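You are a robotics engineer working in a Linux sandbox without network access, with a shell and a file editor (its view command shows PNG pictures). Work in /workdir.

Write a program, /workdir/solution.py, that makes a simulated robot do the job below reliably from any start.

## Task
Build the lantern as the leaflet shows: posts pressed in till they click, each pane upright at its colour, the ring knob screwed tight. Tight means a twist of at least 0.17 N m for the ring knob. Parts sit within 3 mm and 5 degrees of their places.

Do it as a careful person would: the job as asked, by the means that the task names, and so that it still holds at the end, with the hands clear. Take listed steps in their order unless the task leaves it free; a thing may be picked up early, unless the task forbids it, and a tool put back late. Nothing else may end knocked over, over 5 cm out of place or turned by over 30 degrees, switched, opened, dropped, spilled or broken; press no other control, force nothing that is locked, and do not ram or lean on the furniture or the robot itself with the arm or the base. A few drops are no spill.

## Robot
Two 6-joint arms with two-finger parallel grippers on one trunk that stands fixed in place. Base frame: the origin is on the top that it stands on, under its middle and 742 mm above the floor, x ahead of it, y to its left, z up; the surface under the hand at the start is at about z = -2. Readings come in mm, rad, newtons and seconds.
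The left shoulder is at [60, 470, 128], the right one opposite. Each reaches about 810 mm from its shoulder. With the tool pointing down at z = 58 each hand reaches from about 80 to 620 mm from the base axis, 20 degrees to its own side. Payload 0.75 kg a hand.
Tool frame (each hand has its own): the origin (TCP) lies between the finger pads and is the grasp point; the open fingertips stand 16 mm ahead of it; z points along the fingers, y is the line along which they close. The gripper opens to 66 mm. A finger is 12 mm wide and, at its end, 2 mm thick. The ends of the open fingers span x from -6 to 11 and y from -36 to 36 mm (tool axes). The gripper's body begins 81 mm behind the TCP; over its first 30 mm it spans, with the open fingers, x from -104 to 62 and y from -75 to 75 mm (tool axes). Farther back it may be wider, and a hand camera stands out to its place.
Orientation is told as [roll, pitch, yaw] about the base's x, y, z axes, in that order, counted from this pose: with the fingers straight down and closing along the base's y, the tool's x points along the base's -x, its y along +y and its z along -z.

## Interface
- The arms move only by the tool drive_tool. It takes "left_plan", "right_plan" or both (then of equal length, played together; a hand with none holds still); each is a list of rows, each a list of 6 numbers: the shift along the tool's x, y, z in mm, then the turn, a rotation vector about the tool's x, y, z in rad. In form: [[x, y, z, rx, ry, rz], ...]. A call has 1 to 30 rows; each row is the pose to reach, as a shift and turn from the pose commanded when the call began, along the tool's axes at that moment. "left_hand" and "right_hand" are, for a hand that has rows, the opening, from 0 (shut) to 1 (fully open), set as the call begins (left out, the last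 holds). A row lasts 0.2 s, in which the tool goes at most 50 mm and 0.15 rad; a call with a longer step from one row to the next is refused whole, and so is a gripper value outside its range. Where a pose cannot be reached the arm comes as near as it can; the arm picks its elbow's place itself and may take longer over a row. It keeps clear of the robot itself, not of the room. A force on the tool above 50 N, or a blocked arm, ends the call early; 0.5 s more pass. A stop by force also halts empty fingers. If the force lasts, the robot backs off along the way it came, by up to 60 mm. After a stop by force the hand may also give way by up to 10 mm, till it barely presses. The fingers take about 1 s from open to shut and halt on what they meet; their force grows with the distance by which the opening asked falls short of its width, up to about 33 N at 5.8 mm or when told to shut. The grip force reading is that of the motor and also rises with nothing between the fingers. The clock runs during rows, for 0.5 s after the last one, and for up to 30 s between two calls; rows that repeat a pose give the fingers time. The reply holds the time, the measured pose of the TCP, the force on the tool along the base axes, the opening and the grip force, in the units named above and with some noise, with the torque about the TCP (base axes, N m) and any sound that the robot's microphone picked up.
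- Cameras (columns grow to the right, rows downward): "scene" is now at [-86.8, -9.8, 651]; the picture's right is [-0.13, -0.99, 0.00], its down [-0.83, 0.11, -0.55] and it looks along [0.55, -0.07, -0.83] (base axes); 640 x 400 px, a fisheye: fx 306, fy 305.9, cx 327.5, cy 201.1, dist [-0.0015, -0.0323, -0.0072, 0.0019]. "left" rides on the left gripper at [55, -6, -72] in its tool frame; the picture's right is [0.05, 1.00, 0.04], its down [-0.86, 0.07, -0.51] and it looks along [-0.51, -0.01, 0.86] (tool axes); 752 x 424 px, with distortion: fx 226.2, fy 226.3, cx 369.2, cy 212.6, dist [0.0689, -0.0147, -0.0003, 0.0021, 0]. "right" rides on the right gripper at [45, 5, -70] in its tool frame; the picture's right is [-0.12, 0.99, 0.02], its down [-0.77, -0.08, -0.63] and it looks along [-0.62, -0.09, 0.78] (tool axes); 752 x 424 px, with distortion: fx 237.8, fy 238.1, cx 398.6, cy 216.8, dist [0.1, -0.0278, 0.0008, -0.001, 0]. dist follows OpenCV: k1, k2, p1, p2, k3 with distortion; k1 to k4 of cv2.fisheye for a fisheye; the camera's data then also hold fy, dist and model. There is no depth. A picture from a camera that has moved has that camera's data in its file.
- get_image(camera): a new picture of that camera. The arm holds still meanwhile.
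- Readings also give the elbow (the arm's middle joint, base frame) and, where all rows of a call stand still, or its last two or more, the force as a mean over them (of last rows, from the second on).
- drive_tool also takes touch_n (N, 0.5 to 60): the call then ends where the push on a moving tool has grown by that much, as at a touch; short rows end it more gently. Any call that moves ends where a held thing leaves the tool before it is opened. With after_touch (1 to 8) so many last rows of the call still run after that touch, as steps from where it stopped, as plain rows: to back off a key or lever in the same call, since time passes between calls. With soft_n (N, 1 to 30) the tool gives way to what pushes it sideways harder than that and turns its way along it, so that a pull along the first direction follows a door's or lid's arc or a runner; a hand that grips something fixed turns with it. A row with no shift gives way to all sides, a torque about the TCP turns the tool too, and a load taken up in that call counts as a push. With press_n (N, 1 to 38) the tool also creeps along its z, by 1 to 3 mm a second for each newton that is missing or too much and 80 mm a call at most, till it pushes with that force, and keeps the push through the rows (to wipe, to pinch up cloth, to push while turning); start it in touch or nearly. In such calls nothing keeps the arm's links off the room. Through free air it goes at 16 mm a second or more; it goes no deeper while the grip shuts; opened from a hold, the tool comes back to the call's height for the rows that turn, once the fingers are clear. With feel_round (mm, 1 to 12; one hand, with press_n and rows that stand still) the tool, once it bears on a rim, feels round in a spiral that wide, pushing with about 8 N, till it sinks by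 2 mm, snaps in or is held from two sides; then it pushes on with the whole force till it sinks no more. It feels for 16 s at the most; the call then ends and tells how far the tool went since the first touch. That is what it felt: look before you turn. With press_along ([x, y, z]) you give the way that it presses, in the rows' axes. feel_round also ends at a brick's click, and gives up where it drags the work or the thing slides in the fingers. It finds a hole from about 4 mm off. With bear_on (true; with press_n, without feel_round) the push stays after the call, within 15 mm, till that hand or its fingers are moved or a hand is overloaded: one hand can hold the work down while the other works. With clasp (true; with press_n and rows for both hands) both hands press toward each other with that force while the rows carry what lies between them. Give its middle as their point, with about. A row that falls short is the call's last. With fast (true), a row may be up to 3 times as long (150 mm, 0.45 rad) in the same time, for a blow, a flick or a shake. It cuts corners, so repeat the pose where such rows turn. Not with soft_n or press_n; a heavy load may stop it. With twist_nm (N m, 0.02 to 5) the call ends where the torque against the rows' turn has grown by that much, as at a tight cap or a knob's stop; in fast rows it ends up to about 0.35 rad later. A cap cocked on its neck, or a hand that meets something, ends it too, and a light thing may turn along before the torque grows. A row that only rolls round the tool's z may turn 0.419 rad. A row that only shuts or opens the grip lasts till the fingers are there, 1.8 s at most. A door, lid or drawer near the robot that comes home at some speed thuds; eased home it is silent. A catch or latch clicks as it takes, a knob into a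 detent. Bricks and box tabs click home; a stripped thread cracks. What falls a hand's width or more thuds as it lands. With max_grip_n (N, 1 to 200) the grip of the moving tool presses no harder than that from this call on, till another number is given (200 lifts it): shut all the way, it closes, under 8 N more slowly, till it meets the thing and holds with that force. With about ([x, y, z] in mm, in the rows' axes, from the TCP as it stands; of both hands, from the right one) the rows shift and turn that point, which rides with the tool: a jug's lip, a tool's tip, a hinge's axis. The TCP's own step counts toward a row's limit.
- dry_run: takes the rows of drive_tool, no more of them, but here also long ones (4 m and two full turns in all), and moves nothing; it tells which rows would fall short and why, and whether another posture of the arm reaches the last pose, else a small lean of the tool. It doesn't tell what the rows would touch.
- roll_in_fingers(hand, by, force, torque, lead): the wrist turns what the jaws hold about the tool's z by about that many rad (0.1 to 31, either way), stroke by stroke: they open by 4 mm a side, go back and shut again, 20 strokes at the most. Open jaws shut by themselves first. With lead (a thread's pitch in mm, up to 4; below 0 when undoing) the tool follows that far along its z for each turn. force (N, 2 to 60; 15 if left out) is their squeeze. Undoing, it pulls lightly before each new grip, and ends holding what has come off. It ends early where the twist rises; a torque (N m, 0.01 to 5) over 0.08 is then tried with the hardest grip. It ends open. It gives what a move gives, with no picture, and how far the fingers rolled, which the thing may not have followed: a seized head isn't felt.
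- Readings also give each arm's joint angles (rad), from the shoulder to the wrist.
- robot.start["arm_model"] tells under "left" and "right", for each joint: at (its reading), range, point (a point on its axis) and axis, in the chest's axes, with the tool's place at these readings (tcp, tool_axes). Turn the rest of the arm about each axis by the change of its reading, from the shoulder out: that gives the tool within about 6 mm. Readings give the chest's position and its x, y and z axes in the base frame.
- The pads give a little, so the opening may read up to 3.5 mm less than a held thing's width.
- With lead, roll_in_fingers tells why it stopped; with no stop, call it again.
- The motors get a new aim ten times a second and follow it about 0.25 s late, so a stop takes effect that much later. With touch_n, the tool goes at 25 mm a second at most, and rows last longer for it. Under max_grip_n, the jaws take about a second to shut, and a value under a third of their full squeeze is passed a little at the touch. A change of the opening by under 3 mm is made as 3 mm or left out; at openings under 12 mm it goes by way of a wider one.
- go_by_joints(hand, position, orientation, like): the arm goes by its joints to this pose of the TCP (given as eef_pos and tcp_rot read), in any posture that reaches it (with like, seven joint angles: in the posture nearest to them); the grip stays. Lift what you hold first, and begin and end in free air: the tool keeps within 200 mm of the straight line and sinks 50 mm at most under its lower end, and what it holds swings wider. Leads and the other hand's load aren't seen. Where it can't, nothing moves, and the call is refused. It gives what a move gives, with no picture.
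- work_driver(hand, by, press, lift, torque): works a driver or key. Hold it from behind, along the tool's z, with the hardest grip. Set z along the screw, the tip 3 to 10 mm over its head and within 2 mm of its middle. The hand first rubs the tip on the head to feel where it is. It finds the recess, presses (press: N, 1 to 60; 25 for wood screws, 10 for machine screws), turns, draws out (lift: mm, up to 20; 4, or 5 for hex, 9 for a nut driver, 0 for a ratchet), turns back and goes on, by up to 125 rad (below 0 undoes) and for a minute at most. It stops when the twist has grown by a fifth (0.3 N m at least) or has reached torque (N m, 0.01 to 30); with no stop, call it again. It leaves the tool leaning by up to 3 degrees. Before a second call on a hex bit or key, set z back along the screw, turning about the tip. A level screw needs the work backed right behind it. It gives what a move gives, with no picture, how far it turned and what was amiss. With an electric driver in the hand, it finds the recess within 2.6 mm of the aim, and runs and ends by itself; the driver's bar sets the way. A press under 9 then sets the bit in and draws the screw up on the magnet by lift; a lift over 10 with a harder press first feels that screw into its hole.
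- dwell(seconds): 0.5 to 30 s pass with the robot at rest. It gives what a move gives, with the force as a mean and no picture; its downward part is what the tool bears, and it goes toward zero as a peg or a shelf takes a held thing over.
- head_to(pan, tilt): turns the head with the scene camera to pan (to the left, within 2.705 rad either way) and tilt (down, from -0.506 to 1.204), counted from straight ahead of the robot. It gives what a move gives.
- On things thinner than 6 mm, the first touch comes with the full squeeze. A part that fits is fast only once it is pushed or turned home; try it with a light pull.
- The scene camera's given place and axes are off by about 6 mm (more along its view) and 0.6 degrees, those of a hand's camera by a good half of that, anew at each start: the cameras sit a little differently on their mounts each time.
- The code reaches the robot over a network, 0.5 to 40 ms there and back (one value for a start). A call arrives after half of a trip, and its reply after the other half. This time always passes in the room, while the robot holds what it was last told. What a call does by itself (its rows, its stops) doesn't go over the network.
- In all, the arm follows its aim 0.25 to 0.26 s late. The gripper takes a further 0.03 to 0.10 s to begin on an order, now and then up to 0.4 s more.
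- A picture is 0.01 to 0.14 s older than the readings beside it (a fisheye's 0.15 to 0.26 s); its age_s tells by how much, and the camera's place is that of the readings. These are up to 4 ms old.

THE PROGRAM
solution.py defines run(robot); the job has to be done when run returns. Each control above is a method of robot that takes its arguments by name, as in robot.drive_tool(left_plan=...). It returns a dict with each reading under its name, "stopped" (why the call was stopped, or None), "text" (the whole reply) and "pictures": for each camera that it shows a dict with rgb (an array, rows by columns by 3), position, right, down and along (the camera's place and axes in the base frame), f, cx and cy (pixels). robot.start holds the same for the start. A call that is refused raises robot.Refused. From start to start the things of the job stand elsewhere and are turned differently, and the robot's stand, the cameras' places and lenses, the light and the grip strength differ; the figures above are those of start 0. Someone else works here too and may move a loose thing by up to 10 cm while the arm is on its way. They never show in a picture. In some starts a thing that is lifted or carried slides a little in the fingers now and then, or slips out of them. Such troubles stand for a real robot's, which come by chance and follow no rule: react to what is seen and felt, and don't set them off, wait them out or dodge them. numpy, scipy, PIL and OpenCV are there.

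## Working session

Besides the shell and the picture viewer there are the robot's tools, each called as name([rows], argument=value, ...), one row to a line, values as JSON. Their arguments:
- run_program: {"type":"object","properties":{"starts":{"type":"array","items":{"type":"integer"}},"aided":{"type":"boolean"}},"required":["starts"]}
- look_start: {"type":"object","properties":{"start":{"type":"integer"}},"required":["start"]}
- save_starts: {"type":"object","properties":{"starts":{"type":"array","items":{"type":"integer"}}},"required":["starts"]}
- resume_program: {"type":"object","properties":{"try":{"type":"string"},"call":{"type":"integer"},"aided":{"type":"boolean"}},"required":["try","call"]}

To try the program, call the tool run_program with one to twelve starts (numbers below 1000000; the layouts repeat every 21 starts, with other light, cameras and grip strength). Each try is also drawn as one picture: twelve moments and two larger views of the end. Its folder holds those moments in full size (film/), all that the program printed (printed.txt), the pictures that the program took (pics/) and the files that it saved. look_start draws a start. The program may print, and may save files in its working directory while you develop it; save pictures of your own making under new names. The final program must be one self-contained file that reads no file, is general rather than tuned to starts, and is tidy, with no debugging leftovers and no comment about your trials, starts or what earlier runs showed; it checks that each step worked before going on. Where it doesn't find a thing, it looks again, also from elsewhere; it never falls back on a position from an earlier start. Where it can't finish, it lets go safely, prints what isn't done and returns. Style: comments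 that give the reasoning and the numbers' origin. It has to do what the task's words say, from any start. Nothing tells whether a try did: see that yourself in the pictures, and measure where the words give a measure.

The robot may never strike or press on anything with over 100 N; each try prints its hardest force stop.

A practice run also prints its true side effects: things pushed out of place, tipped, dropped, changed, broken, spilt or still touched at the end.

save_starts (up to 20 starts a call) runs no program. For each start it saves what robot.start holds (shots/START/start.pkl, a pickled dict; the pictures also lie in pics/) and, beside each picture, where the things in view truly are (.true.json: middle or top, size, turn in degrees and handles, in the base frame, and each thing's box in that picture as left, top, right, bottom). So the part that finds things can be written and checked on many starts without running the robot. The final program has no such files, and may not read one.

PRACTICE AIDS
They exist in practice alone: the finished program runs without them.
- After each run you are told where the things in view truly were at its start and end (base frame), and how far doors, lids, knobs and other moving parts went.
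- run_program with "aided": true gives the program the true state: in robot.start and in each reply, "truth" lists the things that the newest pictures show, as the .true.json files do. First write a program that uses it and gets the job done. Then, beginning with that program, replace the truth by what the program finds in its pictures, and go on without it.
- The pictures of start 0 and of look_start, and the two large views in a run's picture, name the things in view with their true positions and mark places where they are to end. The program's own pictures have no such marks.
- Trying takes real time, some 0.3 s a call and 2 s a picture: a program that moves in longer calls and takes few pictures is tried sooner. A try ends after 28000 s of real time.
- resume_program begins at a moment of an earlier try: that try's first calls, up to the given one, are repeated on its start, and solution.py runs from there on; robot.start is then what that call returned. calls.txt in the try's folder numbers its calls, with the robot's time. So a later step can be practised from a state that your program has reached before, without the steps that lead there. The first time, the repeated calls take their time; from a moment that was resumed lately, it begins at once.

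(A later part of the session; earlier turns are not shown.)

```bash
cd /workdir && sed -n 1081,1560p solution.py
```

```text
            result[rows] = np.min(gaps + [shape_gap(balls, *solid) for solid in self.solids], axis=0)
        return result

    def room(self, poses):
        """The clearance for any stack of tool poses."""
        return self.clearance(inverse(self.hand, poses).reshape(-1, 6)).reshape(poses.shape[:-2])

    def between(self, a, b, step):
        """Joint angles from a to b, so close that the tool goes at most a step (and 0.11 rad) from one to the next."""
        tools = forward(self.hand, np.linspace(a, b, 9))
        distances, angles = gap(tools[:-1], tools[1:])
        return np.linspace(a, b, 2 + int(8 * max(distances.max() / step, angles.max() / min(step / 150, 0.11))))

    def route(self, goal):
        """Corner points of a free way to the goal: the shortest path through random postures.

        Legs are checked only once they are on that path. The way keeps as wide a margin as can
        be had, except near its ends.
        """
        zero = self.world.state[ARM[self.hand]][ZERO]
        ends = np.clip([self.world.posture(self.hand), goal],
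                       LOWEST + np.maximum(zero, 0) + 0.001, HIGHEST + np.minimum(zero, 0) - 0.001)
        if norm(ends[1] - goal) > 0.07:  # the margin that the ranges keep
            raise Trouble(f"the {self.hand} arm does not reach so far")
        start, goal = ends
        tools, room = forward(self.hand, ends), self.clearance(ends)
        lifted = inverse(self.hand, shift(z=np.array([[40], [90], [150], [220]])) @ tools).reshape(-1, 6)
        drawn_in = inverse(self.hand, tools @ shift(z=np.array([[-50], [-120]]))).reshape(-1, 6)
        mixed = start + RANDOM.uniform(-0.2, 1.2, (500, 1)).clip(0, 1) * (goal - start)
        scatter = RANDOM.normal((0, -0.3, 0, 0, 0, 0), (0.25, 0.3, 0.4, 0.3, 0.35, 0.4), (500, 6))
        mixed += scatter * RANDOM.uniform(0.2, 1.5, (500, 1))
        nodes = np.vstack([lifted, drawn_in, mixed])
        spare = self.clearance(nodes)

        def free(a, b, margin):
            q = self.between(a, b, 12)
            distances, angles = gap(tools[:, None], forward(self.hand, q))
            needed = np.minimum(margin, (room[:, None] - 1.5 + 0.15 * (distances + 60 * angles)).min(axis=0))
            return np.all(self.clearance(q) >= needed)

        for margin in (35, 18, 8):
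            points = np.vstack([ends, nodes[spare > margin][:120]])
            cost = norm((points[:, None] - points) * [450, 450, 350, 150, 200, 100]) + 30
            passed = set()
            for _ in range(150):
                before = dijkstra(cost, indices=0, return_predecessors=True)[1]
                if before[1] < 0:
                    break
                path = [1]
                while path[0]:
                    path.insert(0, before[path[0]])
                for leg in set(zip(path, path[1:])) - passed:
                    if not free(points[leg[0]], points[leg[1]], margin):
                        cost[leg] = cost[leg[::-1]] = np.inf
                        cost[[node for node in leg if node > 1]] += 25  # its other legs are likely blocked too
                        break
                    passed.add(leg)
                else:
                    return points[path]
        raise Trouble(f"no free way for the {self.hand} arm")


def sharpness(world, things, focus, radius, hand, picture, tools):
    """For each tool pose and each thing, how well the hand's camera would fix the thing's place near the focus.

    A visible edge tells the place across the plane through it and the eye, the better the nearer it is.
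    """
    cameras = tools @ world.lens(hand)
    eyes, fingers = place_of(cameras)[:, None], fingers_shape(world.openings[hand])
    other_arm = world.standing_arm(OTHER[hand], None, world.openings[OTHER[hand]])
    poses = {thing: world.pose(thing) for thing in world.known()}
    result = []
    for thing in things:
        points = apply(poses[thing], thing.shape.points * world.scale)
        weights = np.exp(-0.5 * (norm(points - focus) / radius) ** 2) + 1e-9
        chosen = np.searchsorted(np.cumsum(weights), np.linspace(0.01, 0.99, 40) * weights.sum())
        points, ways = points[chosen], thing.shape.ways[chosen] @ poses[thing][:3, :3].T
        seen = picture.shows(apply(inv(cameras), points), 15) & ~behind_balls(points, eyes, other_arm, 3)
        seen &= ~fingers.hides(apply(inv(tools), points), place_of(world.lens(hand)), 2)
        for other, T in poses.items():
            size = world.size(other)
            margin = -0.2 if other is thing else 1
            hidden = other.shape.hides(apply(inv(T), points) / size, apply(inv(T), eyes) / size, margin)
            seen &= ~hidden | (other is thing) & (thing.shape.radii[chosen] != 0)
        across = np.cross(ways, unit(points - eyes)) * (seen * 150 / np.maximum(norm(points - eyes), 100))[..., None]
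        result.append(np.swapaxes(across, 1, 2) @ across / 40)
    return np.array(result)


def viewpoints(space, things, focus, radius, picture, already=0.0):
    """Joint angles from which to look at the things round the focus, best first, each with its sharpness."""
    world, hand, count = space.world, space.hand, 6000
    sight = aimed(RANDOM.uniform(-np.pi, np.pi, count), RANDOM.uniform(0, 95 * DEG, count),
                  RANDOM.normal(0, 0.8, count))
    # The focus is to show beyond the fingertips or between them.
    tools = sight @ turn(x=RANDOM.normal(0, 0.2, count)) @ turn(y=RANDOM.uniform(8 * DEG, 45 * DEG, count))
    distance = 90 + RANDOM.exponential(50 + radius / 2, (count, 1))
    tools[:, :3, 3] = focus - distance * sight[:, :3, 2] - apply(tools, place_of(world.lens(hand)))
    tools = tools[leeway(inverse(hand, tools)) > 0.05][:1500]
    tools = tools[space.room(tools) > 22][:200]
    if not len(tools):
        raise Trouble(f"the {hand} camera has nowhere to look from")
    q, gained = inverse(hand, tools), sharpness(world, things, focus, radius, hand, picture, tools)
    blur = np.sqrt(np.trace(np.linalg.inv(gained + already + 0.01 * np.eye(3)), axis1=-1, axis2=-2)).mean(axis=0)
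    order = np.argsort(blur * (1 + 0.02 * norm(q - world.joints[hand])))
    return [(q[i], gained[:, i:i + 1]) for i in order[:4]]


# ----------------------------------------------------------------------------
# Moving the soft arms
# ----------------------------------------------------------------------------

# A joint trails its aim by its friction's worth (rad), and gives to the arm's weight (rad per N m).
PLAY = np.array([0.0028, 0.009, 0.0075, 0.0035, 0.004, 0.0025])
GIVE = np.array([0, 0.0026, 0.0022, 0.015, 0.01, 0])
LEAST_STEP = np.array([0.0007, 0.0009, 0.001, 0.002, 0.002, 0.003])  # smaller ones are lost in the readings' noise


def read_pose(reading, hand):
    rotation = Rotation.from_euler("xyz", reading[hand + "_tcp_rot"]).as_matrix()
    return pose(rotation, reading[hand + "_eef_pos"]) @ FINGERS_DOWN


def short_rows(start, poses):
    """The poses, with more put in where a step is longer than a row may be."""
    rows = [start]
    for T in poses:
        way = to_six(inv(rows[-1]) @ T)
        count = 1 + int(max(norm(way[:3]) / 48, norm(way[3:]) / 0.14))
        rows.extend(rows[-1] @ from_six(np.linspace(0, way, count + 1)[1:]))
    return np.array(rows[1:])


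class Body:
    """The robot's controls in terms of true poses, with the joints' friction made up for."""

    def __init__(self, robot):
        self.robot, start = robot, robot.start
        self.world = World({hand: inv(read_pose(start, hand)) @ given_pose(start["pictures"][hand]) for hand in SIDE})
        self.take_in(start)
        self.pictures = {camera: Picture(camera, data, self.world.joints, self.world.openings)
                         for camera, data in start["pictures"].items()}
        self.aim = {hand: read_pose(start, hand) for hand in SIDE}  # the commanded pose, from which rows count
        self.aim_known = dict.fromkeys(SIDE, False)
        self.lead = {hand: np.array([-PLAY, PLAY]) for hand in SIDE}  # what it takes to move each joint down and up
        self.heard = ""

    def take_in(self, reply):
        self.reading = reply
        for hand in SIDE:
            self.world.moved(hand, inverse(hand, read_pose(reply, hand)), reply[hand + "_opening"])

    def call(self, control, **arguments):
        try:
            reply = getattr(self.robot, control)(**arguments)
        except self.robot.Refused as refusal:
            raise Trouble(f"{control} was refused: {refusal}") from None
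        if "left_eef_pos" in reply:
            self.take_in(reply)
        self.heard += str(reply.get("heard", ""))
        return reply

    def snap(self, camera):
        data = self.call("get_image", camera=camera)["pictures"][camera]
        self.pictures[camera] = Picture(camera, data, self.world.joints, self.world.openings)
        return self.pictures[camera]

    def force(self, hand):
        return np.array(self.reading.get(hand + "_mean force", self.reading[hand + "_contact_force"]), float)

    def send(self, hand, aims, **options):
        """Plays commanded poses as rows. Returns whether they all ran."""
        aims = short_rows(self.aim[hand], aims)
        for first in range(0, len(aims), 30):
            rows = aims[first:first + 30]
            plan = to_six(inv(self.aim[hand]) @ rows).round(6).tolist()
            reply = self.call("drive_tool", **{hand + "_plan": plan}, **options)
            self.aim[hand] = rows[-1]
            if reply["stopped"] or "measured one" in reply["text"] or "out of reach" in reply["text"]:
                self.lose_aim(hand)
                return False
        return True

    def lose_aim(self, hand):
        self.aim[hand], self.aim_known[hand] = read_pose(self.reading, hand), False

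    def command(self, hand, q):
        """Aims the joints at q, close by. This ends three times as exactly as rows do."""
        T = forward(hand, q)
        angles = Rotation.from_matrix((T @ FINGERS_DOWN)[:3, :3]).as_euler("xyz")
        reply = self.call("go_by_joints", hand=hand, position=place_of(T).tolist(), orientation=angles.tolist(),
                          like=np.insert(q, 2, 0).tolist())
        self.aim[hand], self.aim_known[hand] = T, True
        if reply["stopped"]:
            self.lose_aim(hand)
            raise Trouble(f"the {hand} arm was stopped: {reply['stopped']}")

    def regain_aim(self, hand):
        """Commands, in free air, the pose that the arm has anyway, so that rows count from a known pose."""
        self.lead[hand] = np.array([-PLAY, PLAY])
        self.command(hand, self.aims_for(hand, self.world.joints[hand], 0))

    def aims_for(self, hand, wanted, sense):
        """Each joint is aimed ahead by what it takes to move it in its sense; with none, at the middle of its play."""
        lead = self.lead[hand]
        return wanted - GIVE * weight_torques(hand, wanted) + lead.mean(axis=0) + sense * (lead[1] - lead[0]) / 2

    def learn_lead(self, hand, wanted, sense, rate):
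        """What a move in free air has left over corrects the lead."""
        lead = self.lead[hand] + rate * wrap(wanted - self.world.joints[hand]) * np.array([sense < 0, sense > 0])
        self.lead[hand] = np.clip(lead, np.array([-PLAY, PLAY]) - 0.015, np.array([-PLAY, PLAY]) + 0.015)

    def follow(self, hand, tools, touching=False, **options):
        """Takes the tool through true poses, a row each."""
        wanted = np.vstack([self.world.joints[hand], self.world.joints_for(hand, tools)])
        sense, last = np.zeros(wanted.shape), wanted[0]
        for i in range(1, len(wanted)):
            moves = abs(wanted[i] - last) > LEAST_STEP
            sense[i], last = np.where(moves, np.sign(wanted[i] - last), sense[i - 1]), np.where(moves, wanted[i], last)
        sense[0] = 0.7 * sense[1]
        wanted, sense = np.vstack([wanted, wanted[-1], wanted[-1]]), np.vstack([sense, sense[-1], sense[-1]])
        if not self.send(hand, forward(hand, self.aims_for(hand, wanted, sense)), **options):
            raise Trouble(f"the {hand} arm was stopped: {self.reading['stopped'] or 'out of reach'}")
        if not touching:
            self.learn_lead(hand, wanted[-1], sense[-1], 0.15 if self.aim_known[hand] else 0.6)

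    def straight(self, hand, T, step=12.0, **options):
        """Takes the tool to T in a line, slowing down toward its end."""
        start = self.world.tool(hand)
        way = to_six(inv(start) @ T)
        count = int(np.ceil(np.pi / 2 * max(norm(way[:3]) / step, norm(way[3:]) / 0.1, 1)))
        self.follow(hand, start @ from_six(np.outer(np.sin(np.linspace(0, np.pi / 2, count + 1)[1:]), way)), **options)

    def nudge(self, hand, T, point, sinking=False):
        """A small, exact move, after which the point of the tool is where the pose T has it.

        The wrist's joints stick and then jump by some 0.005 rad. Those that are nearly right are
        therefore left alone, and the three large joints make up for them.
        """
        world, now = self.world, self.world.joints[hand]
        wanted = world.joints_for(hand, T)
        wanted[3:] = np.where(abs(wanted - now) < (0.016 if sinking else 0.007), now, wanted)[3:]
        places = apply(world.tool(hand, wanted + 1e-4 * np.eye(4, 6, -1)), point)
        levers = (places[1:] - places[0]) / 1e-4
        wanted[:3] += np.linalg.solve(levers.T, apply(T, point) - places[0])
        if sinking:
            # A joint aimed to rise gives way at the least touch, so it is left alone if it adds little sideways.
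            effects = levers * (wanted - now)[:3, None]
            sideways = norm(effects[:, :2])
            wanted[:3] = np.where((effects[:, 2] > sideways) & (sideways < 0.5), now[:3], wanted[:3])
        sense = np.sign(wanted - now) * (abs(wanted - now) > LEAST_STEP)
        self.command(hand, self.aims_for(hand, wanted, sense))
        if not sinking:
            self.learn_lead(hand, wanted, sense, 0.45)

    def settle(self, hand, T, points=((0, 0, 0),), within=0.6, tries=6):
        """Nudges the tool to T till the points that it carries are within so much sideways. Returns their miss."""
        for attempt in range(tries + 1):
            off = apply(self.world.tool(hand), points) - apply(T, points)
            miss = max(norm(off * [1, 1, 0.5]).max(), within * gap(self.world.tool(hand), T)[1] / DEG)
            if miss < within or attempt == tries:
                return miss
            self.nudge(hand, T, np.mean(points, axis=0))

    def travel(self, hand, goal, opening=None):
        """Goes to the joint angles by a free way, changing the opening as it sets off."""
        space = Space(self.world, hand, max(opening or 0, self.world.openings[hand]))
        corners = space.route(goal)
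        rows = np.vstack([space.between(a, b, 30 if len(space.load) else 36)[1:] for a, b in zip(corners, corners[1:])])
        options = {} if opening is None else {hand + "_hand": opening / FULL_OPENING}
        self.follow(hand, forward(hand, rows), **options)
        if not self.aim_known[hand] and space.clearance(goal[None])[0] > 10:
            self.regain_aim(hand)

    def grip(self, hand, opening, **options):
        self.send(hand, np.array([self.aim[hand]] * 2), **{hand + "_hand": min(opening / FULL_OPENING, 1.0)}, **options)


# ----------------------------------------------------------------------------
# The kit: how each part is held, how it can lie on the table and where it belongs
# ----------------------------------------------------------------------------

ALL_ROUND = np.arange(24) * 15 * DEG
THREAD_START = 5.0  # the knob slides down its stud till it is this far above its seat


def grips(points, yaws, pitches, backs=(0,)):
    """Tool poses on a part: at each point, heading and pitch (degrees), drawn back by each distance."""
    index, yaw, pitch, back = combinations(range(len(points)), yaws, pitches, backs)
    return pose(np.eye(3), np.array(points)[index]) @ aimed(yaw * DEG, pitch * DEG) @ shift(z=-back)


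class Kind:
    """width: between the fingers; spare: how much wider they open to go round it; spins: the turns
    that leave it looking the same; lies: its resting poses on the table; engage: how far above
    its seat it first meets the lantern; rise: from how far above it goes straight down;
    keys: the points that have to be in line for it to go in; fits: the turns at which it goes in,
    besides its spins; rest: how far above its seat it is let go; guard: the height of the pins
    that it has to pass before it meets the lantern."""

    def __init__(self, shape, width, spare, grips, spins, lies,
                 engage=0.0, rise=25.0, keys=((0, 0, 0),), fits=(0,), rest=0.0, guard=0.0):
        self.shape, self.width, self.spare, self.grips, self.lies = shape, width, spare, grips, lies
        self.spins, self.fits, self.keys = turn(z=spins), turn(z=fits), np.array(keys, float)
        self.engage, self.rise, self.rest, self.guard = engage, rise, rest, guard

    def tools(self, scale):
        """The tool's poses on the part, by spin and grip. It is the fingertips' place that goes with the scale."""
        return self.spins[:, None] @ sized(self.grips @ shift(z=FINGERTIP), scale) @ shift(z=-FINGERTIP)


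PITCHES = (0, 15, 30, 45, -15, -30, -45)
BASE = Kind(base_shape(), 2 * RING_RADIUS, 14, grips([(0, 0, BASE_TOP + 3)], ALL_ROUND / DEG, (0, 15, 30), [FINGERTIP]),
            [0], [np.eye(4)])
POST = Kind(post_shape(), 20, 14, grips([(0, 0, POST_HEIGHT - 16)], [0], PITCHES + (60, -60)), QUARTERS,
            [shift(0, 75, 10) @ turn(x=np.pi / 2)], TENON, TENON + 20, [(0, 0, -TENON)])
# Pads that grip badly slide down a post before it clicks. On its pin, the fingertips bear on its top instead.
POST_BY_PIN = Kind(POST.shape, 2 * PIN_RADIUS, 16, grips([(0, 0, POST_HEIGHT + 3)], [0], PITCHES, [FINGERTIP]),
                   QUARTERS, POST.lies, POST.engage, POST.rise, POST.keys)
CANDLE = Kind(candle_shape(), 2 * CANDLE_RADIUS, 16, grips([(0, 0, CANDLE_HEIGHT - 16)], [0], PITCHES), ALL_ROUND,
              [np.eye(4)], RING_HEIGHT, POST_HEIGHT + PIN - 25)
# A pane may slide in the fingers, so the deep grips come first.
PANE_GRIPS = vector([0, -18, 18, -18, 18], 0, PANE_HEIGHT - np.array([14, 14, 14, 5, 5]))
PANE = Kind(pane_shape(), 4, 16, grips(PANE_GRIPS, [0], PITCHES), [0, np.pi], [shift(0, 74, 2) @ turn(x=np.pi / 2)],
            POST_HEIGHT, POST_HEIGHT + PIN + 12, [(PANE_HALF, 0, 0), (-PANE_HALF, 0, 0)], guard=PIN)
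FRAME = Kind(frame_shape(), 24.6, 18, grips([(0, 62.7, 3.5)], [0, 180], PITCHES, [FINGERTIP]), QUARTERS,
             [np.eye(4)], PIN, PIN + 18, oblong(POST_PITCH, POST_PITCH, 0))
ROOF = Kind(roof_shape(), 34, 18, grips([(0, 0, ROOF_TOP - 15)], np.arange(6) * 15, PITCHES, [11]), QUARTERS,
            [np.eye(4)], ROOF_PLUG, ROOF_PLUG + 18, oblong(50, 50, 0))
KNOB = Kind(knob_shape(), 2 * NUT_RADIUS, 18,
            np.vstack([grips([(0, 0, 7)], [0], [0], [11]),
                       grips([(0, 0, 7)], [90], (54, 60, -54, -60, 80, -80, 106, -106), [8])]),
            [0, np.pi], [shift(0, 24, 17) @ turn(x=106 * DEG), np.eye(4)],
            STUD_TOP - ROOF_TOP, STUD_TOP - ROOF_TOP + 14, fits=ALL_ROUND[:12], rest=THREAD_START)

# In their holders posts stand 47 mm apart, and panes 45 mm apart and 8 mm above the table.
POST_SLOTS = shift(47 * (np.arange(4) - 1.5), 0, 24)
PANE_SLOTS = standing(45 * (np.arange(4) - 1.5), 0, 8, np.pi / 2)
POST_SEATS = turn(z=QUARTERS) @ shift(POST_PITCH, POST_PITCH, BASE_TOP)
PANE_SEATS = dict(zip(COLOURS, turn(z=QUARTERS) @ standing(POST_PITCH, 0, BASE_TOP, np.pi / 2)))


# ----------------------------------------------------------------------------
# Keeping track of the kit
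# ----------------------------------------------------------------------------

PARKED = np.array([0, -0.42, 1.5, 0, 1.8, 0])  # drawn in, with the fingertips 60 mm above the leaflet's top


class Scout(Body):
    def __init__(self, robot):
        super().__init__(robot)
        world = self.world
        self.base = self.part("base", BASE)
        self.posts = [self.part(f"post {n + 1}", POST, self.base) for n in range(4)]
        self.panes = [self.part("pane", PANE, self.base) for _ in range(4)]
        self.candle = self.part("candle", CANDLE, self.base, shift(z=BASE_TOP))
        self.frame = self.part("top frame", FRAME, self.base, shift(z=BASE_TOP + POST_HEIGHT))
        self.roof = self.part("roof", ROOF, self.frame, shift(z=FRAME_HEIGHT - ROOF_PLUG))
        self.knob = self.part("ring knob", KNOB, self.roof, shift(z=ROOF_TOP))
        self.post_holder = world.add("post holder", holder_shape(100, 40, 24))
        self.pane_holder = world.add("pane holder", holder_shape(88, 60, 30))
        for holder, parts, slots in ((self.post_holder, self.posts, POST_SLOTS),
                                     (self.pane_holder, self.panes, PANE_SLOTS)):
            for part, slot in zip(parts, slots):
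                part.parent, part.seat = holder, slot
        self.pan = None

    def part(self, name, kind, bed=None, home=None):
        thing = self.world.add(name, kind.shape)
        thing.kind, thing.bed, thing.home = kind, bed, home
        return thing

    def family(self, thing):
        """The thing and all that stands in it or on it."""
        children = [other for other in self.world.things if other.parent is thing]
        return [thing] + [member for child in children for member in self.family(child)]

    def parked(self, hand):
        return norm(PARKED - self.world.posture(hand)) < 0.2

    def park(self, hand):
        """Takes the arm up and back, out of the other's way and of the head's view."""
        if not self.parked(hand):
            self.travel(hand, PARKED)

    def wake(self):
        """Learns from the fingers how the cameras sit, then draws both arms in and up, before anything is known."""
        world = self.world
        for hand in SIDE:
            self.see_fingers(self.pictures[hand])
        for hand in SIDE:
            start = world.posture(hand)
            lifted = inverse(hand, shift(z=40) @ world.tool(hand))
            drawn_in = np.r_[start[0], PARKED[1:]]
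            space = Space(world, hand)
            way = np.vstack([space.between(start, lifted, 30), space.between(lifted, drawn_in, 30)])
            self.follow(hand, forward(hand, way))
            self.regain_aim(hand)
        for hand in SIDE:
            self.park(hand)
            self.see_fingers(self.snap(hand))

    def see_fingers(self, picture):
        world = self.world
        world.fingers.shape = fingers_shape(world.openings[picture.camera])
        world.put(world.fingers, picture.camera, np.eye(4), np.zeros(6))
        world.see(picture, world.fingers, 0.7)

    def overview(self, pan):
        if pan != self.pan:
            self.call("head_to", pan=pan, tilt=0.98)
            self.call("dwell", seconds=0.6)  # the fisheye's pictures are a quarter of a second old
            self.world.loosen(SCENE, doubt(0.7, 0.7, 0.1, 0.1))
            self.pan = pan
        return self.snap("scene")

    def spot(self, picture, thing, elsewhere=False):
        """Whether a search of the picture finds the thing on the table; if told to, only away from where it was."""
        world, family, heading = self.world, self.family(thing), yaw_of(thing.seat)
        to_thing, before, guesses = inv(world.pose(thing)), world.beliefs(), []
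        members = [(member.shape, sized(to_thing @ world.pose(member), 1 / world.scale)) for member in family[1:]]
        # A lantern in the making hides much of itself, and after a push it shows much the same side as before.
        eyes = []
        if thing is self.base and members:
            eyes = apply(to_thing, place_of(world.camera(picture)) + disc(150, 0, 4))
        for member in family:
            member.known = False
        for lie in thing.kind.lies if thing.kind else [np.eye(4)]:
            period = 2 * np.pi / (1 if tilt_of(lie) > 0.1 else len(thing.kind.spins) if thing.kind else 2)
            shape = merged([(thing.shape, lie)] + members, eyes)
            for colour, edge, seat in likely_seats(world, picture, shape, world.scale, period)[:2]:
                # A holder that has been pushed aside still has its slots the same way round.
                seat = seat @ turn(z=period * np.round((heading - yaw_of(seat)) / period))
                if colour > 0.2 and not (elsewhere and norm(place_of(to_thing @ seat @ lie)[:2]) < 20):
                    guesses.append((colour * edge, seat, lie))
        # To the head, the knob is a few pixels across, and the panes' holder is seen through the panes.
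        least = {self.knob: 0.38, self.pane_holder: 0.5}.get(thing, 0.6) if picture.fisheye else 0.6
        for _, seat, lie in sorted(guesses, key=lambda guess: -guess[0]):
            world.put(thing, None, seat, doubt(6, 0.15, 0.15, 5), lie)
            for member in family[1:]:
                member.known = True
                world.loosen(member.states, doubt(1, 0.3, 1.2, 3) * (thing is not self.base))
            if world.see(picture, thing, least):
                return True
        world.take_back(before)  # till it is found, the arms keep clear of where it was
        return False

    def find(self, things, doubted=()):
        """Searches for things with the head, turned several ways, and then with the hands' cameras.

        The head is not believed if it finds a doubted thing in its old place.
        """
        for hand in SIDE:
            self.park(hand)
        for pan in (0.0, -0.8, 0.8):
            picture = self.overview(pan)
            things = [thing for thing in things if not self.spot(picture, thing, thing in doubted)]
            if not self.world.leaflet.known:
                self.spot_leaflet(picture)
            if not things:
                return
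        for reach, heading, hand in itertools.product((240, 380), (0, 40, 80, 110), SIDE):
            waist = SHOULDER[hand] @ turn(z=SIDE[hand] * heading * DEG)
            goal = inverse(hand, waist @ shift(reach, 0, 210) @ aimed())
            if not self.world.held(hand) and Space(self.world, hand).clearance(goal[None])[0] > 30:
                self.travel(hand, goal)
                picture = self.snap(hand)
                things = [thing for thing in things if not self.spot(picture, thing)]
                if not things:
                    return
        raise Trouble("cannot find the " + ", ".join(thing.name for thing in things))

    def glance(self, doubted=()):
        """Checks with the head that all is still where it was, and searches for what is not."""
        world = self.world
        for hand in SIDE:
            self.park(hand)
        picture, lost = self.overview(0.0), list(doubted)
        for thing in world.things:
```

```bash
cd /workdir && sed -n 1561,2020p solution.py
```

```text
            if thing.scaled and thing.parent is None and thing not in lost:
                with world.supposing():
                    world.loosen(thing.states, doubt(2.5, 0.5, 0.3, 2))
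                    if not thing.known or world.see(picture, thing, 0.28) == 0:
                        lost.append(thing)
        if lost:
            print("looking for the", ", ".join(thing.name for thing in lost))
            self.find(lost, doubted)

    def spot_leaflet(self, picture):
        """The leaflet only has to be kept clear of, so the search alone places it well enough."""
        world = self.world
        guesses = [guess for size in (0.94, 0.98, 1.02, 1.06)
                   for guess in likely_seats(world, picture, world.leaflet.shape, size, None)]
        world.put(world.leaflet, None, max(guesses, key=lambda guess: guess[0] * guess[1])[2], np.zeros(6))
        world.table_end = table_end(world, picture)

    def view(self, hand, things, focus, radius, already=0.0, taken=np.zeros((0, 4))):
        """Takes the hand's camera to a good view of the things round the focus, out of the room that is taken.

        Returns that view's sharpness.
        """
        if self.world.openings[hand] < FULL_OPENING - 5 and not self.world.held(hand):
            if Space(self.world, hand, FULL_OPENING).room(self.world.tool(hand)) < 5:
                self.park(hand)
            self.grip(hand, FULL_OPENING)
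        space = Space(self.world, hand)
        space.balls = np.vstack([space.balls, taken])
        for goal, gained in viewpoints(space, things, focus, radius, self.pictures[hand], already):
            try:
                self.travel(hand, goal)
                return gained
            except Trouble as trouble:
                print("looking from elsewhere:", trouble)
        raise Trouble(f"the {hand} camera cannot get a view")

    def survey(self):
        """Finds the kit, and learns each arm's errors by looking at the kit from several postures."""
        world = self.world
        self.wake()
        # The most distinct things come first, as each one found helps with the next.
        landmarks = [self.base, self.frame, self.candle, self.post_holder, self.pane_holder, self.roof]
        self.find(landmarks + [self.knob])
        for hand in SIDE:
            visited = [world.posture(hand)]
            for count in range(7):
                focus = place_of(world.pose(self.base))
                sight = aimed(RANDOM.uniform(-np.pi, np.pi, 600), RANDOM.uniform(0, 1, 600), RANDOM.uniform(-2, 2, 600))
                eyes = pose(np.eye(3), focus) @ sight @ shift(z=-RANDOM.uniform(260, 380, 600))
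                tools = eyes @ turn(y=0.3) @ shift(-50, 0, 70)
                goals = np.vstack([inverse(hand, tools[Space(world, hand).room(tools) > 60]), PARKED])
                fresh = norm(goals[:, None] - visited).min(axis=1)
                # Small steps at first, while the pictures' content can be foretold only roughly.
                visited.append(goals[np.argmin(abs(fresh - 0.4 * count - 0.4) + 9 * (fresh < 0.2))])
                self.travel(hand, visited[-1])
                picture = self.snap(hand)
                for thing in landmarks:
                    if gap(world.camera(picture), world.pose(thing))[0] < 520:
                        world.see(picture, thing, 0.7)
            self.park(hand)

    def name_panes(self):
        """Tells the panes apart by the colour of their top edges, seen from close by."""
        world, patches, gained = self.world, [np.zeros((0, 3))] * 4, 0.0
        focus = place_of(world.on(self.pane_holder, shift(z=PANE_HEIGHT)))
        hand = min(SIDE, key=lambda hand: norm(place_of(SHOULDER[hand]) - focus))
        for attempt in range(5):
            gained = gained + self.view(hand, self.panes, focus, 70, gained)
            for pane in self.panes:
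                world.loosen(pane.states, doubt(0.7, 0.1, 1, 0.7))
            picture = self.snap(hand)
            seen = {thing: world.see(picture, thing) for thing in self.family(self.pane_holder)}
            for i, pane in enumerate(self.panes):
                rim = apply(world.pose(pane), vector(np.linspace(-48, 48, 20), 0, PANE_HEIGHT) * world.scale)
                in_camera = apply(inv(world.camera(picture)), rim)
                shown = picture.shows(in_camera) & ~world.hidden(picture, rim, pane) & bool(seen[pane])
                patches[i] = np.vstack([patches[i], sample(picture.rgb, picture.project(in_camera)[None])[0][shown]])
            colours = share_colours(patches)
            if attempt and colours:
                for pane, colour in zip(self.panes, colours):
                    pane.name, pane.home = colour + " pane", PANE_SEATS[colour]
                return
        raise Trouble("cannot tell the panes' colours")


# ----------------------------------------------------------------------------
# Which hand takes what and how, and where the lantern has to stand for that
# ----------------------------------------------------------------------------

LIFT = 40.0  # enough to draw a post or a pane out of its holder, or the fingers off the knob's ring
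EXTRA_MOVE = 0.7  # what it costs a plan to move a thing once more, against the awkwardness of its steps
STROKE = np.pi / 2  # to screw, the wrist rolls from minus this to plus this: the ring looks the same at both ends


def ease(space, q):
    """How well an arm can pass through four postures, from a grip upward: from 0 (barely) to 10.

    Joints far from their ends count, and room round the hand.
    """
    zero = space.world.state[ARM[space.hand]][ZERO]
    score = np.minimum(70 * np.minimum(leeway(q), leeway(q - zero)).min(axis=-1), 10)
    usable = score > 0
    # At the grip itself the fingertips may be all but on the table.
    gaps = space.clearance(q[usable].reshape(-1, 6)).reshape(-1, 4)
    score[usable] = np.minimum(score[usable], 2 * np.where(gaps[:, 0] > 0, gaps[:, 1:].min(axis=1) - 2, gaps[:, 0]))
    return score


def awkwardness(score):
    """What a step of this ease costs a plan.

    Nothing from 5 up, much if a nudge to the base would spoil it, most if it cannot be done.
    """
    return max(5 - score, 0) ** 2 / 4 + 8 * max(2 - score, 0) if score > 0 else 50


def way_out(space, tool):
    """A pose clear of the work from which the hand can go to the tool pose in a line, and back."""
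    ways = unit(np.linspace(-tool[:3, 2], UP, 3))
    lines = pose(np.eye(3), ways[:, None] * np.linspace(10, 60, 6)[:, None]) @ tool
    room = np.minimum(space.room(lines), 25)
    best = np.argmax(np.minimum.accumulate(room, axis=1).sum(axis=1) + 0.5 * room[:, -1])
    return lines[best, max(np.sum(room[best] > -99) - 1, 0)]


class Move:
    """The best hand and grip to take a part from where it is to one of several goals.

    here and there hold the ease by hand, goal, spin and grip. At the goal, the part ends turned by spin.
    """

    def __init__(self, kind, scale, here, there):
        scores = np.minimum(here.max(axis=2, keepdims=True), there) + 0.01 * np.minimum(there, 10) - 0.1
        hand, self.goal, last, grip = np.unravel_index(scores.argmax(), scores.shape)
        first = here[hand, 0, :, grip].argmax()
        self.score, self.hand, self.grip = scores.max(), list(SIDE)[hand], kind.tools(scale)[first, grip]
        self.spin = kind.spins[last] @ inv(kind.spins[first])


class Planner(Scout):
    def steps(self):
        """The parts in the leaflet's order, which has the blue and green panes before the red and yellow ones."""
        panes = sorted(self.panes, key=lambda pane: pane.name)
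        return self.posts + [self.candle] + panes + [self.frame, self.roof, self.knob]

    def wide(self, part):
        return min(part.kind.width * self.world.scale + part.kind.spare, FULL_OPENING)

    def eases(self, part, poses, rise, gone=()):
        """How well the part can be held at each pose and on its way up, by hand, pose, spin and grip."""
        tools = poses[:, None, None] @ part.kind.tools(self.world.scale)
        way = shift(z=np.array([0, 8, rise / 2, rise])) @ tools[..., None, :, :]
        spaces = [Space(self.world, hand, self.wide(part), [part, *gone], loaded=False, alone=True) for hand in SIDE]
        uprightness = 1 - 0.3 * tilt_of(tools @ FINGERS_DOWN)
        return np.array([ease(space, inverse(space.hand, way)) for space in spaces]) * uprightness

    def taking(self, part):
        return self.eases(part, self.world.pose(part)[None], LIFT)

    def fitting(self, part):
        return self.eases(part, self.world.on(part.bed, part.home @ part.kind.fits), part.kind.rise * self.world.scale)

    def move(self, part, there):
        return Move(part.kind, self.world.scale, self.taking(part), there)

    def on_ring(self, knob):
        """The tool's pose for screwing: the fingertips meet inside the ring, 5 mm up, where their corners clear it."""
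        return knob @ shift(z=NECK_TOP * self.world.scale + 5 + FINGERTIP) @ FINGERS_DOWN

    def screwing(self):
        """The ease of screwing the knob down, and the hand that has it."""
        world, options = self.world, []
        way = shift(z=np.linspace(0, LIFT, 4)) @ self.on_ring(world.on(self.roof, self.knob.home))
        for hand, side in SIDE.items():
            q = np.repeat(inverse(hand, way)[None], 8, axis=0)
            q[..., 5] = side * np.linspace(-STROKE, STROKE + 0.6, 8)[:, None]
            space = Space(world, hand, FULL_OPENING, [self.knob], loaded=False, alone=True)
            options.append((ease(space, q).min(), hand))
        return max(options)

    def share_out_sockets(self):
        """Gives each post its socket, the farthest first, so that the arm never reaches over a post."""
        world = self.world
        shoulder = min(SHOULDER.values(), key=lambda T: gap(T, world.pose(self.post_holder))[0])
        free = [seat for seat in POST_SEATS
                if all(gap(seat, post.home)[0] > 1 for post in self.posts if post.parent is self.base)]
        free.sort(key=lambda seat: -gap(shoulder, world.on(self.base, seat))[0])
        for post, seat in zip([post for post in self.posts if post.parent is not self.base], free):
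            post.home = seat

    def gaps_round(self, part, seats):
        """For the robot's stand (None) and each thing on the table, its gap to the part at each of the seats."""
        world = self.world
        balls = carried(shift(z=world.table) @ seats @ sized(part.kind.lies[0], world.scale),
                        shape_balls(part.shape, world.scale))
        gaps = {thing: shape_gap(balls, thing.shape, world.pose(thing), world.size(thing))
                for thing in world.known() if thing is not part and thing.parent is None}
        return {None: shape_gap(balls, STAND_SHAPE, np.eye(4), 1.0), **gaps}

    @contextlib.contextmanager
    def foreseeing(self, count, seat):
        """Supposes that the base stood at the seat, and that so many steps were done."""
        with self.world.supposing():
            self.world.put(self.base, None, seat, np.zeros(6))
            self.share_out_sockets()
            for part in self.steps()[:count]:
                self.world.put(part, part.bed, part.home, np.zeros(6))
            yield

    def step_ease(self, count, seat, gone):
        """The ease of the step after so many others, with the base at the seat and some parts out of the way."""
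        steps = self.steps()
        with self.foreseeing(count, seat):
            for part in gone:
                part.known = part in steps[:count]
            if count == len(steps):
                return self.screwing()[0]
            part = steps[count]
            there = self.fitting(part)
            if part in self.posts + self.panes:
                return self.move(part, there).score
            # The other parts can be set down on the way, to change hands or grip.
            return min(there.max(), self.taking(part).max() if part.known else 10)

    def building_site(self):
        """The path along which to slide the base so that all steps are within easy reach, and the parts in its way.

        The path is None if the base had best stay. Sites are tried from near to far, each only till
        it is worse than the best so far. The step that ruled out one site is tried first on the next.
        """
        world, now = self.world, self.world.pose(self.base)
        x, y, yaw = combinations(np.arange(-260, 261, 20), np.arange(-260, 261, 20),
                                 np.array([0, -12, 12, -24, 24]) * DEG)
        costs = np.hypot(x, y) / 150 + abs(yaw) + EXTRA_MOVE * ((x != 0) | (y != 0) | (yaw != 0))
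        best, least, here, shares = None, np.inf, self.taking(self.base), np.linspace(0, 1, 9)[1:]
        built = world.whole(self.base)[1:]
        counts = list(range(len(built), len(self.steps()) + 1))
        for i in np.argsort(costs):
            if costs[i] >= least:
                break
            path = standing(now[0, 3] + shares * x[i], now[1, 3] + shares * y[i], 0, yaw_of(now) + shares * yaw[i])
            in_way = [thing for thing, gaps in self.gaps_round(self.base, path).items()
                      if costs[i] and np.any(gaps < 4 + 10 * shares)]
            cost = costs[i] + sum(EXTRA_MOVE if thing and thing.kind else np.inf for thing in in_way)
            for count in list(counts):
                if cost < least:
                    cost += awkwardness(self.step_ease(count, path[-1], in_way))
                    counts.insert(0, counts.pop(counts.index(count)))
            if costs[i] and cost < least:
                on_way = self.eases(self.base, shift(z=world.table) @ path[3::4], LIFT, in_way + built)
                there = on_way.min(axis=1, keepdims=True)
                cost += awkwardness(Move(BASE, world.scale, here, there).score)
            if cost < least:
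                best, least = (path if costs[i] else None, in_way), cost
        return best

    def free_seats(self, part, path, count=2000):
        """Seats on the table that are clear of all things and of the base's path, and the room round each."""
        world = self.world
        # The table, 1260 by 740 mm, reaches at least 120 mm beyond this patch.
        seats = world.table_end @ standing(RANDOM.uniform(-1080, -200, count), RANDOM.uniform(-390, -60, count), 0,
                                           RANDOM.uniform(-np.pi, np.pi, count))
        balls = carried(seats @ sized(part.kind.lies[0], world.scale), shape_balls(part.shape, world.scale))
        gaps = list(self.gaps_round(part, seats).values())
        gaps += [shape_gap(balls, BASE.shape, seat, world.scale) for seat in path]
        # Small parts would fit into the top frame, where the fingers have no room.
        gaps.append(gap(seats, world.pose(self.frame))[0] - 60 + 200 * (part is self.frame))
        room = np.minimum(np.min(gaps, axis=0), 70)
        return seats[room > 15], room[room > 15]

    def stopover(self, part, path):
        """A free seat to which the part can be taken, and from there into the lantern at the end of its path.

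        Returns the ease of it all (0.1 if only the first move can be made), the first move and the seat.
        """
        world, here, count = self.world, self.taking(part), self.steps().index(part)
        seats, room = self.free_seats(part, path)
        poses = shift(z=world.table) @ seats @ sized(part.kind.lies[0], world.scale)
        with self.foreseeing(count, path[-1]):
            there = self.fitting(part)
        # The joints' ranges alone tell which seats are worth trying first.
        tools = poses[:, None, None] @ part.kind.tools(world.scale)
        reach = np.array([70 * leeway(inverse(hand, tools)).max(axis=1) for hand in SIDE])
        hope = np.minimum(*[np.minimum(reach, end.max(axis=(1, 2))[:, None]).max(axis=(0, 2)) for end in (here, there)])
        best = 0, None, None
        for i in np.argsort(0.05 * norm(place_of(seats) - [250, 0, 0]) - room - 10 * np.minimum(hope, 7))[:60]:
            first = Move(part.kind, world.scale, here, self.eases(part, poses[i:i + 1], LIFT))
            if first.score <= best[0]:
                continue
            with self.foreseeing(count, path[-1]):
                world.put(part, None, seats[i], np.zeros(6), part.kind.lies[0])
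                score = min(first.score, max(self.move(part, there).score, 0.1))
            if score > best[0]:
                best = score, first, seats[i]
            if score > 5:
                break
        return best


# ----------------------------------------------------------------------------
# Taking parts, putting them down and putting them in
# ----------------------------------------------------------------------------

IN_FINGERS = np.array([0.7, 0.15, 0.7, 0.3 * DEG, 1.0 * DEG, 0.3 * DEG])  # a held part slides along the pads only


class Fitter(Planner):
    def looseness(self, thing, widening):
        """How far a thing may have shifted unnoticed, by what holds it."""
        if thing.parent in SIDE:
            return IN_FINGERS * widening ** np.array([1, 0.25, 1, 0.25, 1, 0.25])
        if thing.parent is None:
            return widening * doubt(1, 0.1, 0.1, 70 / norm(thing.shape.points).max())
        return widening * (doubt(0.1, 0.2, 0.1, 0.2) if thing.parent is thing.bed else doubt(0.6, 0.1, 0.7, 1.5))

    def make_out(self, pictures, thing):
        """Fits the thing to the pictures, ever more widely, and keeps the best fit.

        Returns whether it was seen, or None if it is out of view. A held part that has slid along its own
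        edges still matches fairly well where it was, so only a very good match ends its search early.
        """
        world = self.world
        before = best = world.beliefs()
        score, enough = 0.0, 0.9 if thing.parent in SIDE else 0.55
        for widening in [1] if thing.built else [1, 4, 10]:
            world.take_back(before)
            world.loosen(thing.states, self.looseness(thing, widening))
            matches = [match for match in [world.see(picture, thing) for picture in pictures] if match is not None]
            if matches and np.mean(matches) > score + 0.05:
                score, best = np.mean(matches), world.beliefs()
            if not matches or score >= enough:
                break
        world.take_back(best)
        return True if score else False if matches else None

    def look(self, cameras, things):
        """Takes a picture with each camera, and tells for each thing whether it was made out."""
        pictures = [self.snap(camera) for camera in cameras]
        return [self.make_out(pictures, thing) for thing in things]

    def lineage(self, thing):
        """What the thing stands in or on, from the table up, and the thing itself."""
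        return (self.lineage(thing.parent) if isinstance(thing.parent, Thing) else []) + [thing]

    def confirm(self, hand, part):
        things = self.lineage(part)
        seen = self.look([hand], things)
        if not seen[-1]:
            lost = things[0] if seen[0] is False else part
            if lost.parent is None and self.spot(self.pictures[hand], lost):
                raise Trouble(f"the {lost.name} has been moved")
            raise Missing(lost)

    def approach(self, hand, thing, focus, radius):
        """Makes sure of the thing from close by. A loose one may have been moved, so the hand stays above it."""
        top = apply(self.world.pose(thing), thing.shape.corners * self.world.scale)[:, 2].max()
        dome = [[focus[0], focus[1], top - 505, 500]] if thing.parent is None else np.zeros((0, 4))
        self.park(OTHER[hand])
        self.view(hand, [thing], focus, radius, taken=dome)
        self.confirm(hand, thing)

    def gripped(self, hand, part):
        """Whether the fingers stand as they would on the part; the pads give by up to 3.5 mm."""
        return -4.5 < self.world.openings[hand] - part.kind.width * self.world.scale < 2

    def pick(self, part, move):
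        """Shuts the hand on the part, looking at it from afar, from close by and between the fingers."""
        world, hand, opening = self.world, move.hand, self.wide(part)
        if move.score <= 0:
            raise Trouble(f"the {part.name} is out of reach")
        self.approach(hand, part, place_of(world.pose(part) @ move.grip), 50)
        self.travel(hand, inverse(hand, way_out(Space(world, hand, opening), world.pose(part) @ move.grip)), opening)
        self.confirm(hand, part)
        self.straight(hand, shift(z=3) @ world.pose(part) @ move.grip)
        if self.look([hand], [part])[0] is False:
            with world.supposing():  # from so close, gleams and shadows may spoil the fit; a rough match then has to do
                if not world.see(self.pictures[hand], part, 0.35):
                    raise Trouble(f"the {part.name} is not between the fingers")
        self.settle(hand, world.pose(part) @ move.grip, within=0.9, tries=4)
        self.grip(hand, 0)
        if not self.gripped(hand, part):
            self.grip(hand, opening)
            raise Trouble(f"the fingers did not shut on the {part.name}")
        part.origin = part.parent, part.seat @ from_six(world.state[part.states]), part.lie
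        world.put(part, hand, np.eye(4), 1.5 * IN_FINGERS, sized(inv(move.grip), 1 / world.scale))

    def lift(self, part):
        hand = part.parent
        self.straight(hand, shift(z=LIFT) @ self.world.tool(hand), 7, touching=True)
        if not self.look([hand], [part])[0]:
            raise Trouble(f"the {part.name} is not seen in the hand")

    def tool_for(self, part, target):
        """The tool pose that has the held part at the target."""
        return target @ inv(self.world.pose(part)) @ self.world.tool(part.parent)

    def in_tool(self, part, points):
        """Points of the held part, in the tool's frame."""
        return apply(inv(self.world.tool(part.parent)) @ self.world.pose(part), np.multiply(points, self.world.scale))

    def push(self, hand, force, point=(0, 0, 0)):
        """Aims the joints so that the tool pushes straight down at the point with about that force."""
        q = self.world.joints[hand]
        places = apply(forward(hand, q + 1e-4 * np.eye(7, 6, -1)), point)
        torques = (places[0, 2] - places[1:, 2]) * 10 * force
        start = inverse(hand, self.aim[hand])
        end = self.aims_for(hand, q, np.clip(GIVE * torques / PLAY, -1, 1)) + GIVE * torques
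        return self.send(hand, forward(hand, start + np.outer([0.3, 0.6, 0.8, 1, 1, 1], end - start)))

    def let_go(self, part, parent, seat, lie, deviations):
        hand = part.parent
        self.push(hand, 0)
        self.grip(hand, self.wide(part))
        self.world.put(part, parent, seat, deviations, lie)
        self.withdraw(hand)

    def withdraw(self, hand):
        self.straight(hand, way_out(Space(self.world, hand), self.world.tool(hand)), 8)

    def set_down(self, part, parent, seat, lie):
        """Puts the held part on the table, or back into its holder."""
        world, hand = self.world, part.parent

        def target(height):
            ground = world.on(parent, seat) if parent else shift(z=world.table) @ seat
            return self.tool_for(part, shift(z=height) @ ground @ sized(lie, world.scale))

        self.travel(hand, inverse(hand, target(LIFT)))
        self.look([hand], [thing for thing in (parent, part) if thing])
        self.settle(hand, target(30 if parent else 6), tries=3)
        self.straight(hand, target(-1), 3, touching=True)
        self.let_go(part, parent, seat, lie, doubt(2, 0.15, 0.15, 5))
        self.confirm(hand, part)

    # -- Into the lantern

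    def over(self, part, height):
        """The part's pose at a height above its place in the lantern."""
        return self.world.on(part.bed, part.home) @ shift(z=height)

    def misfit(self, part):
        """How far each of the part's key points is from its place, along the axes of that place."""
        keys = part.kind.keys * self.world.scale
        return apply(inv(self.over(part, 0)) @ self.world.pose(part), keys) - keys

    def height(self, part):
        """How far the part still is above where it comes to rest."""
        return self.misfit(part)[:, 2].mean() - part.kind.rest

    def entered(self, part, depth=3):
        """Whether the part is so deep in, past the chamfers. Beside its place, it would be 12 mm off or more."""
        off = self.misfit(part)
        return norm(off[:, :2]).max() < 7 and -5 < off[:, 2].max() < part.kind.engage * self.world.scale - depth

    def guides(self, part):
        """The lantern as a whole, and those of its parts that this one has to meet."""
        return [self.base] + (self.posts if part.kind in (PANE, FRAME) else [] if part.bed is self.base else [part.bed])

    def watch(self, part, hand):
        """Looks at the lantern and the part with the hand's camera, and with the other one unless it is parked."""
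```

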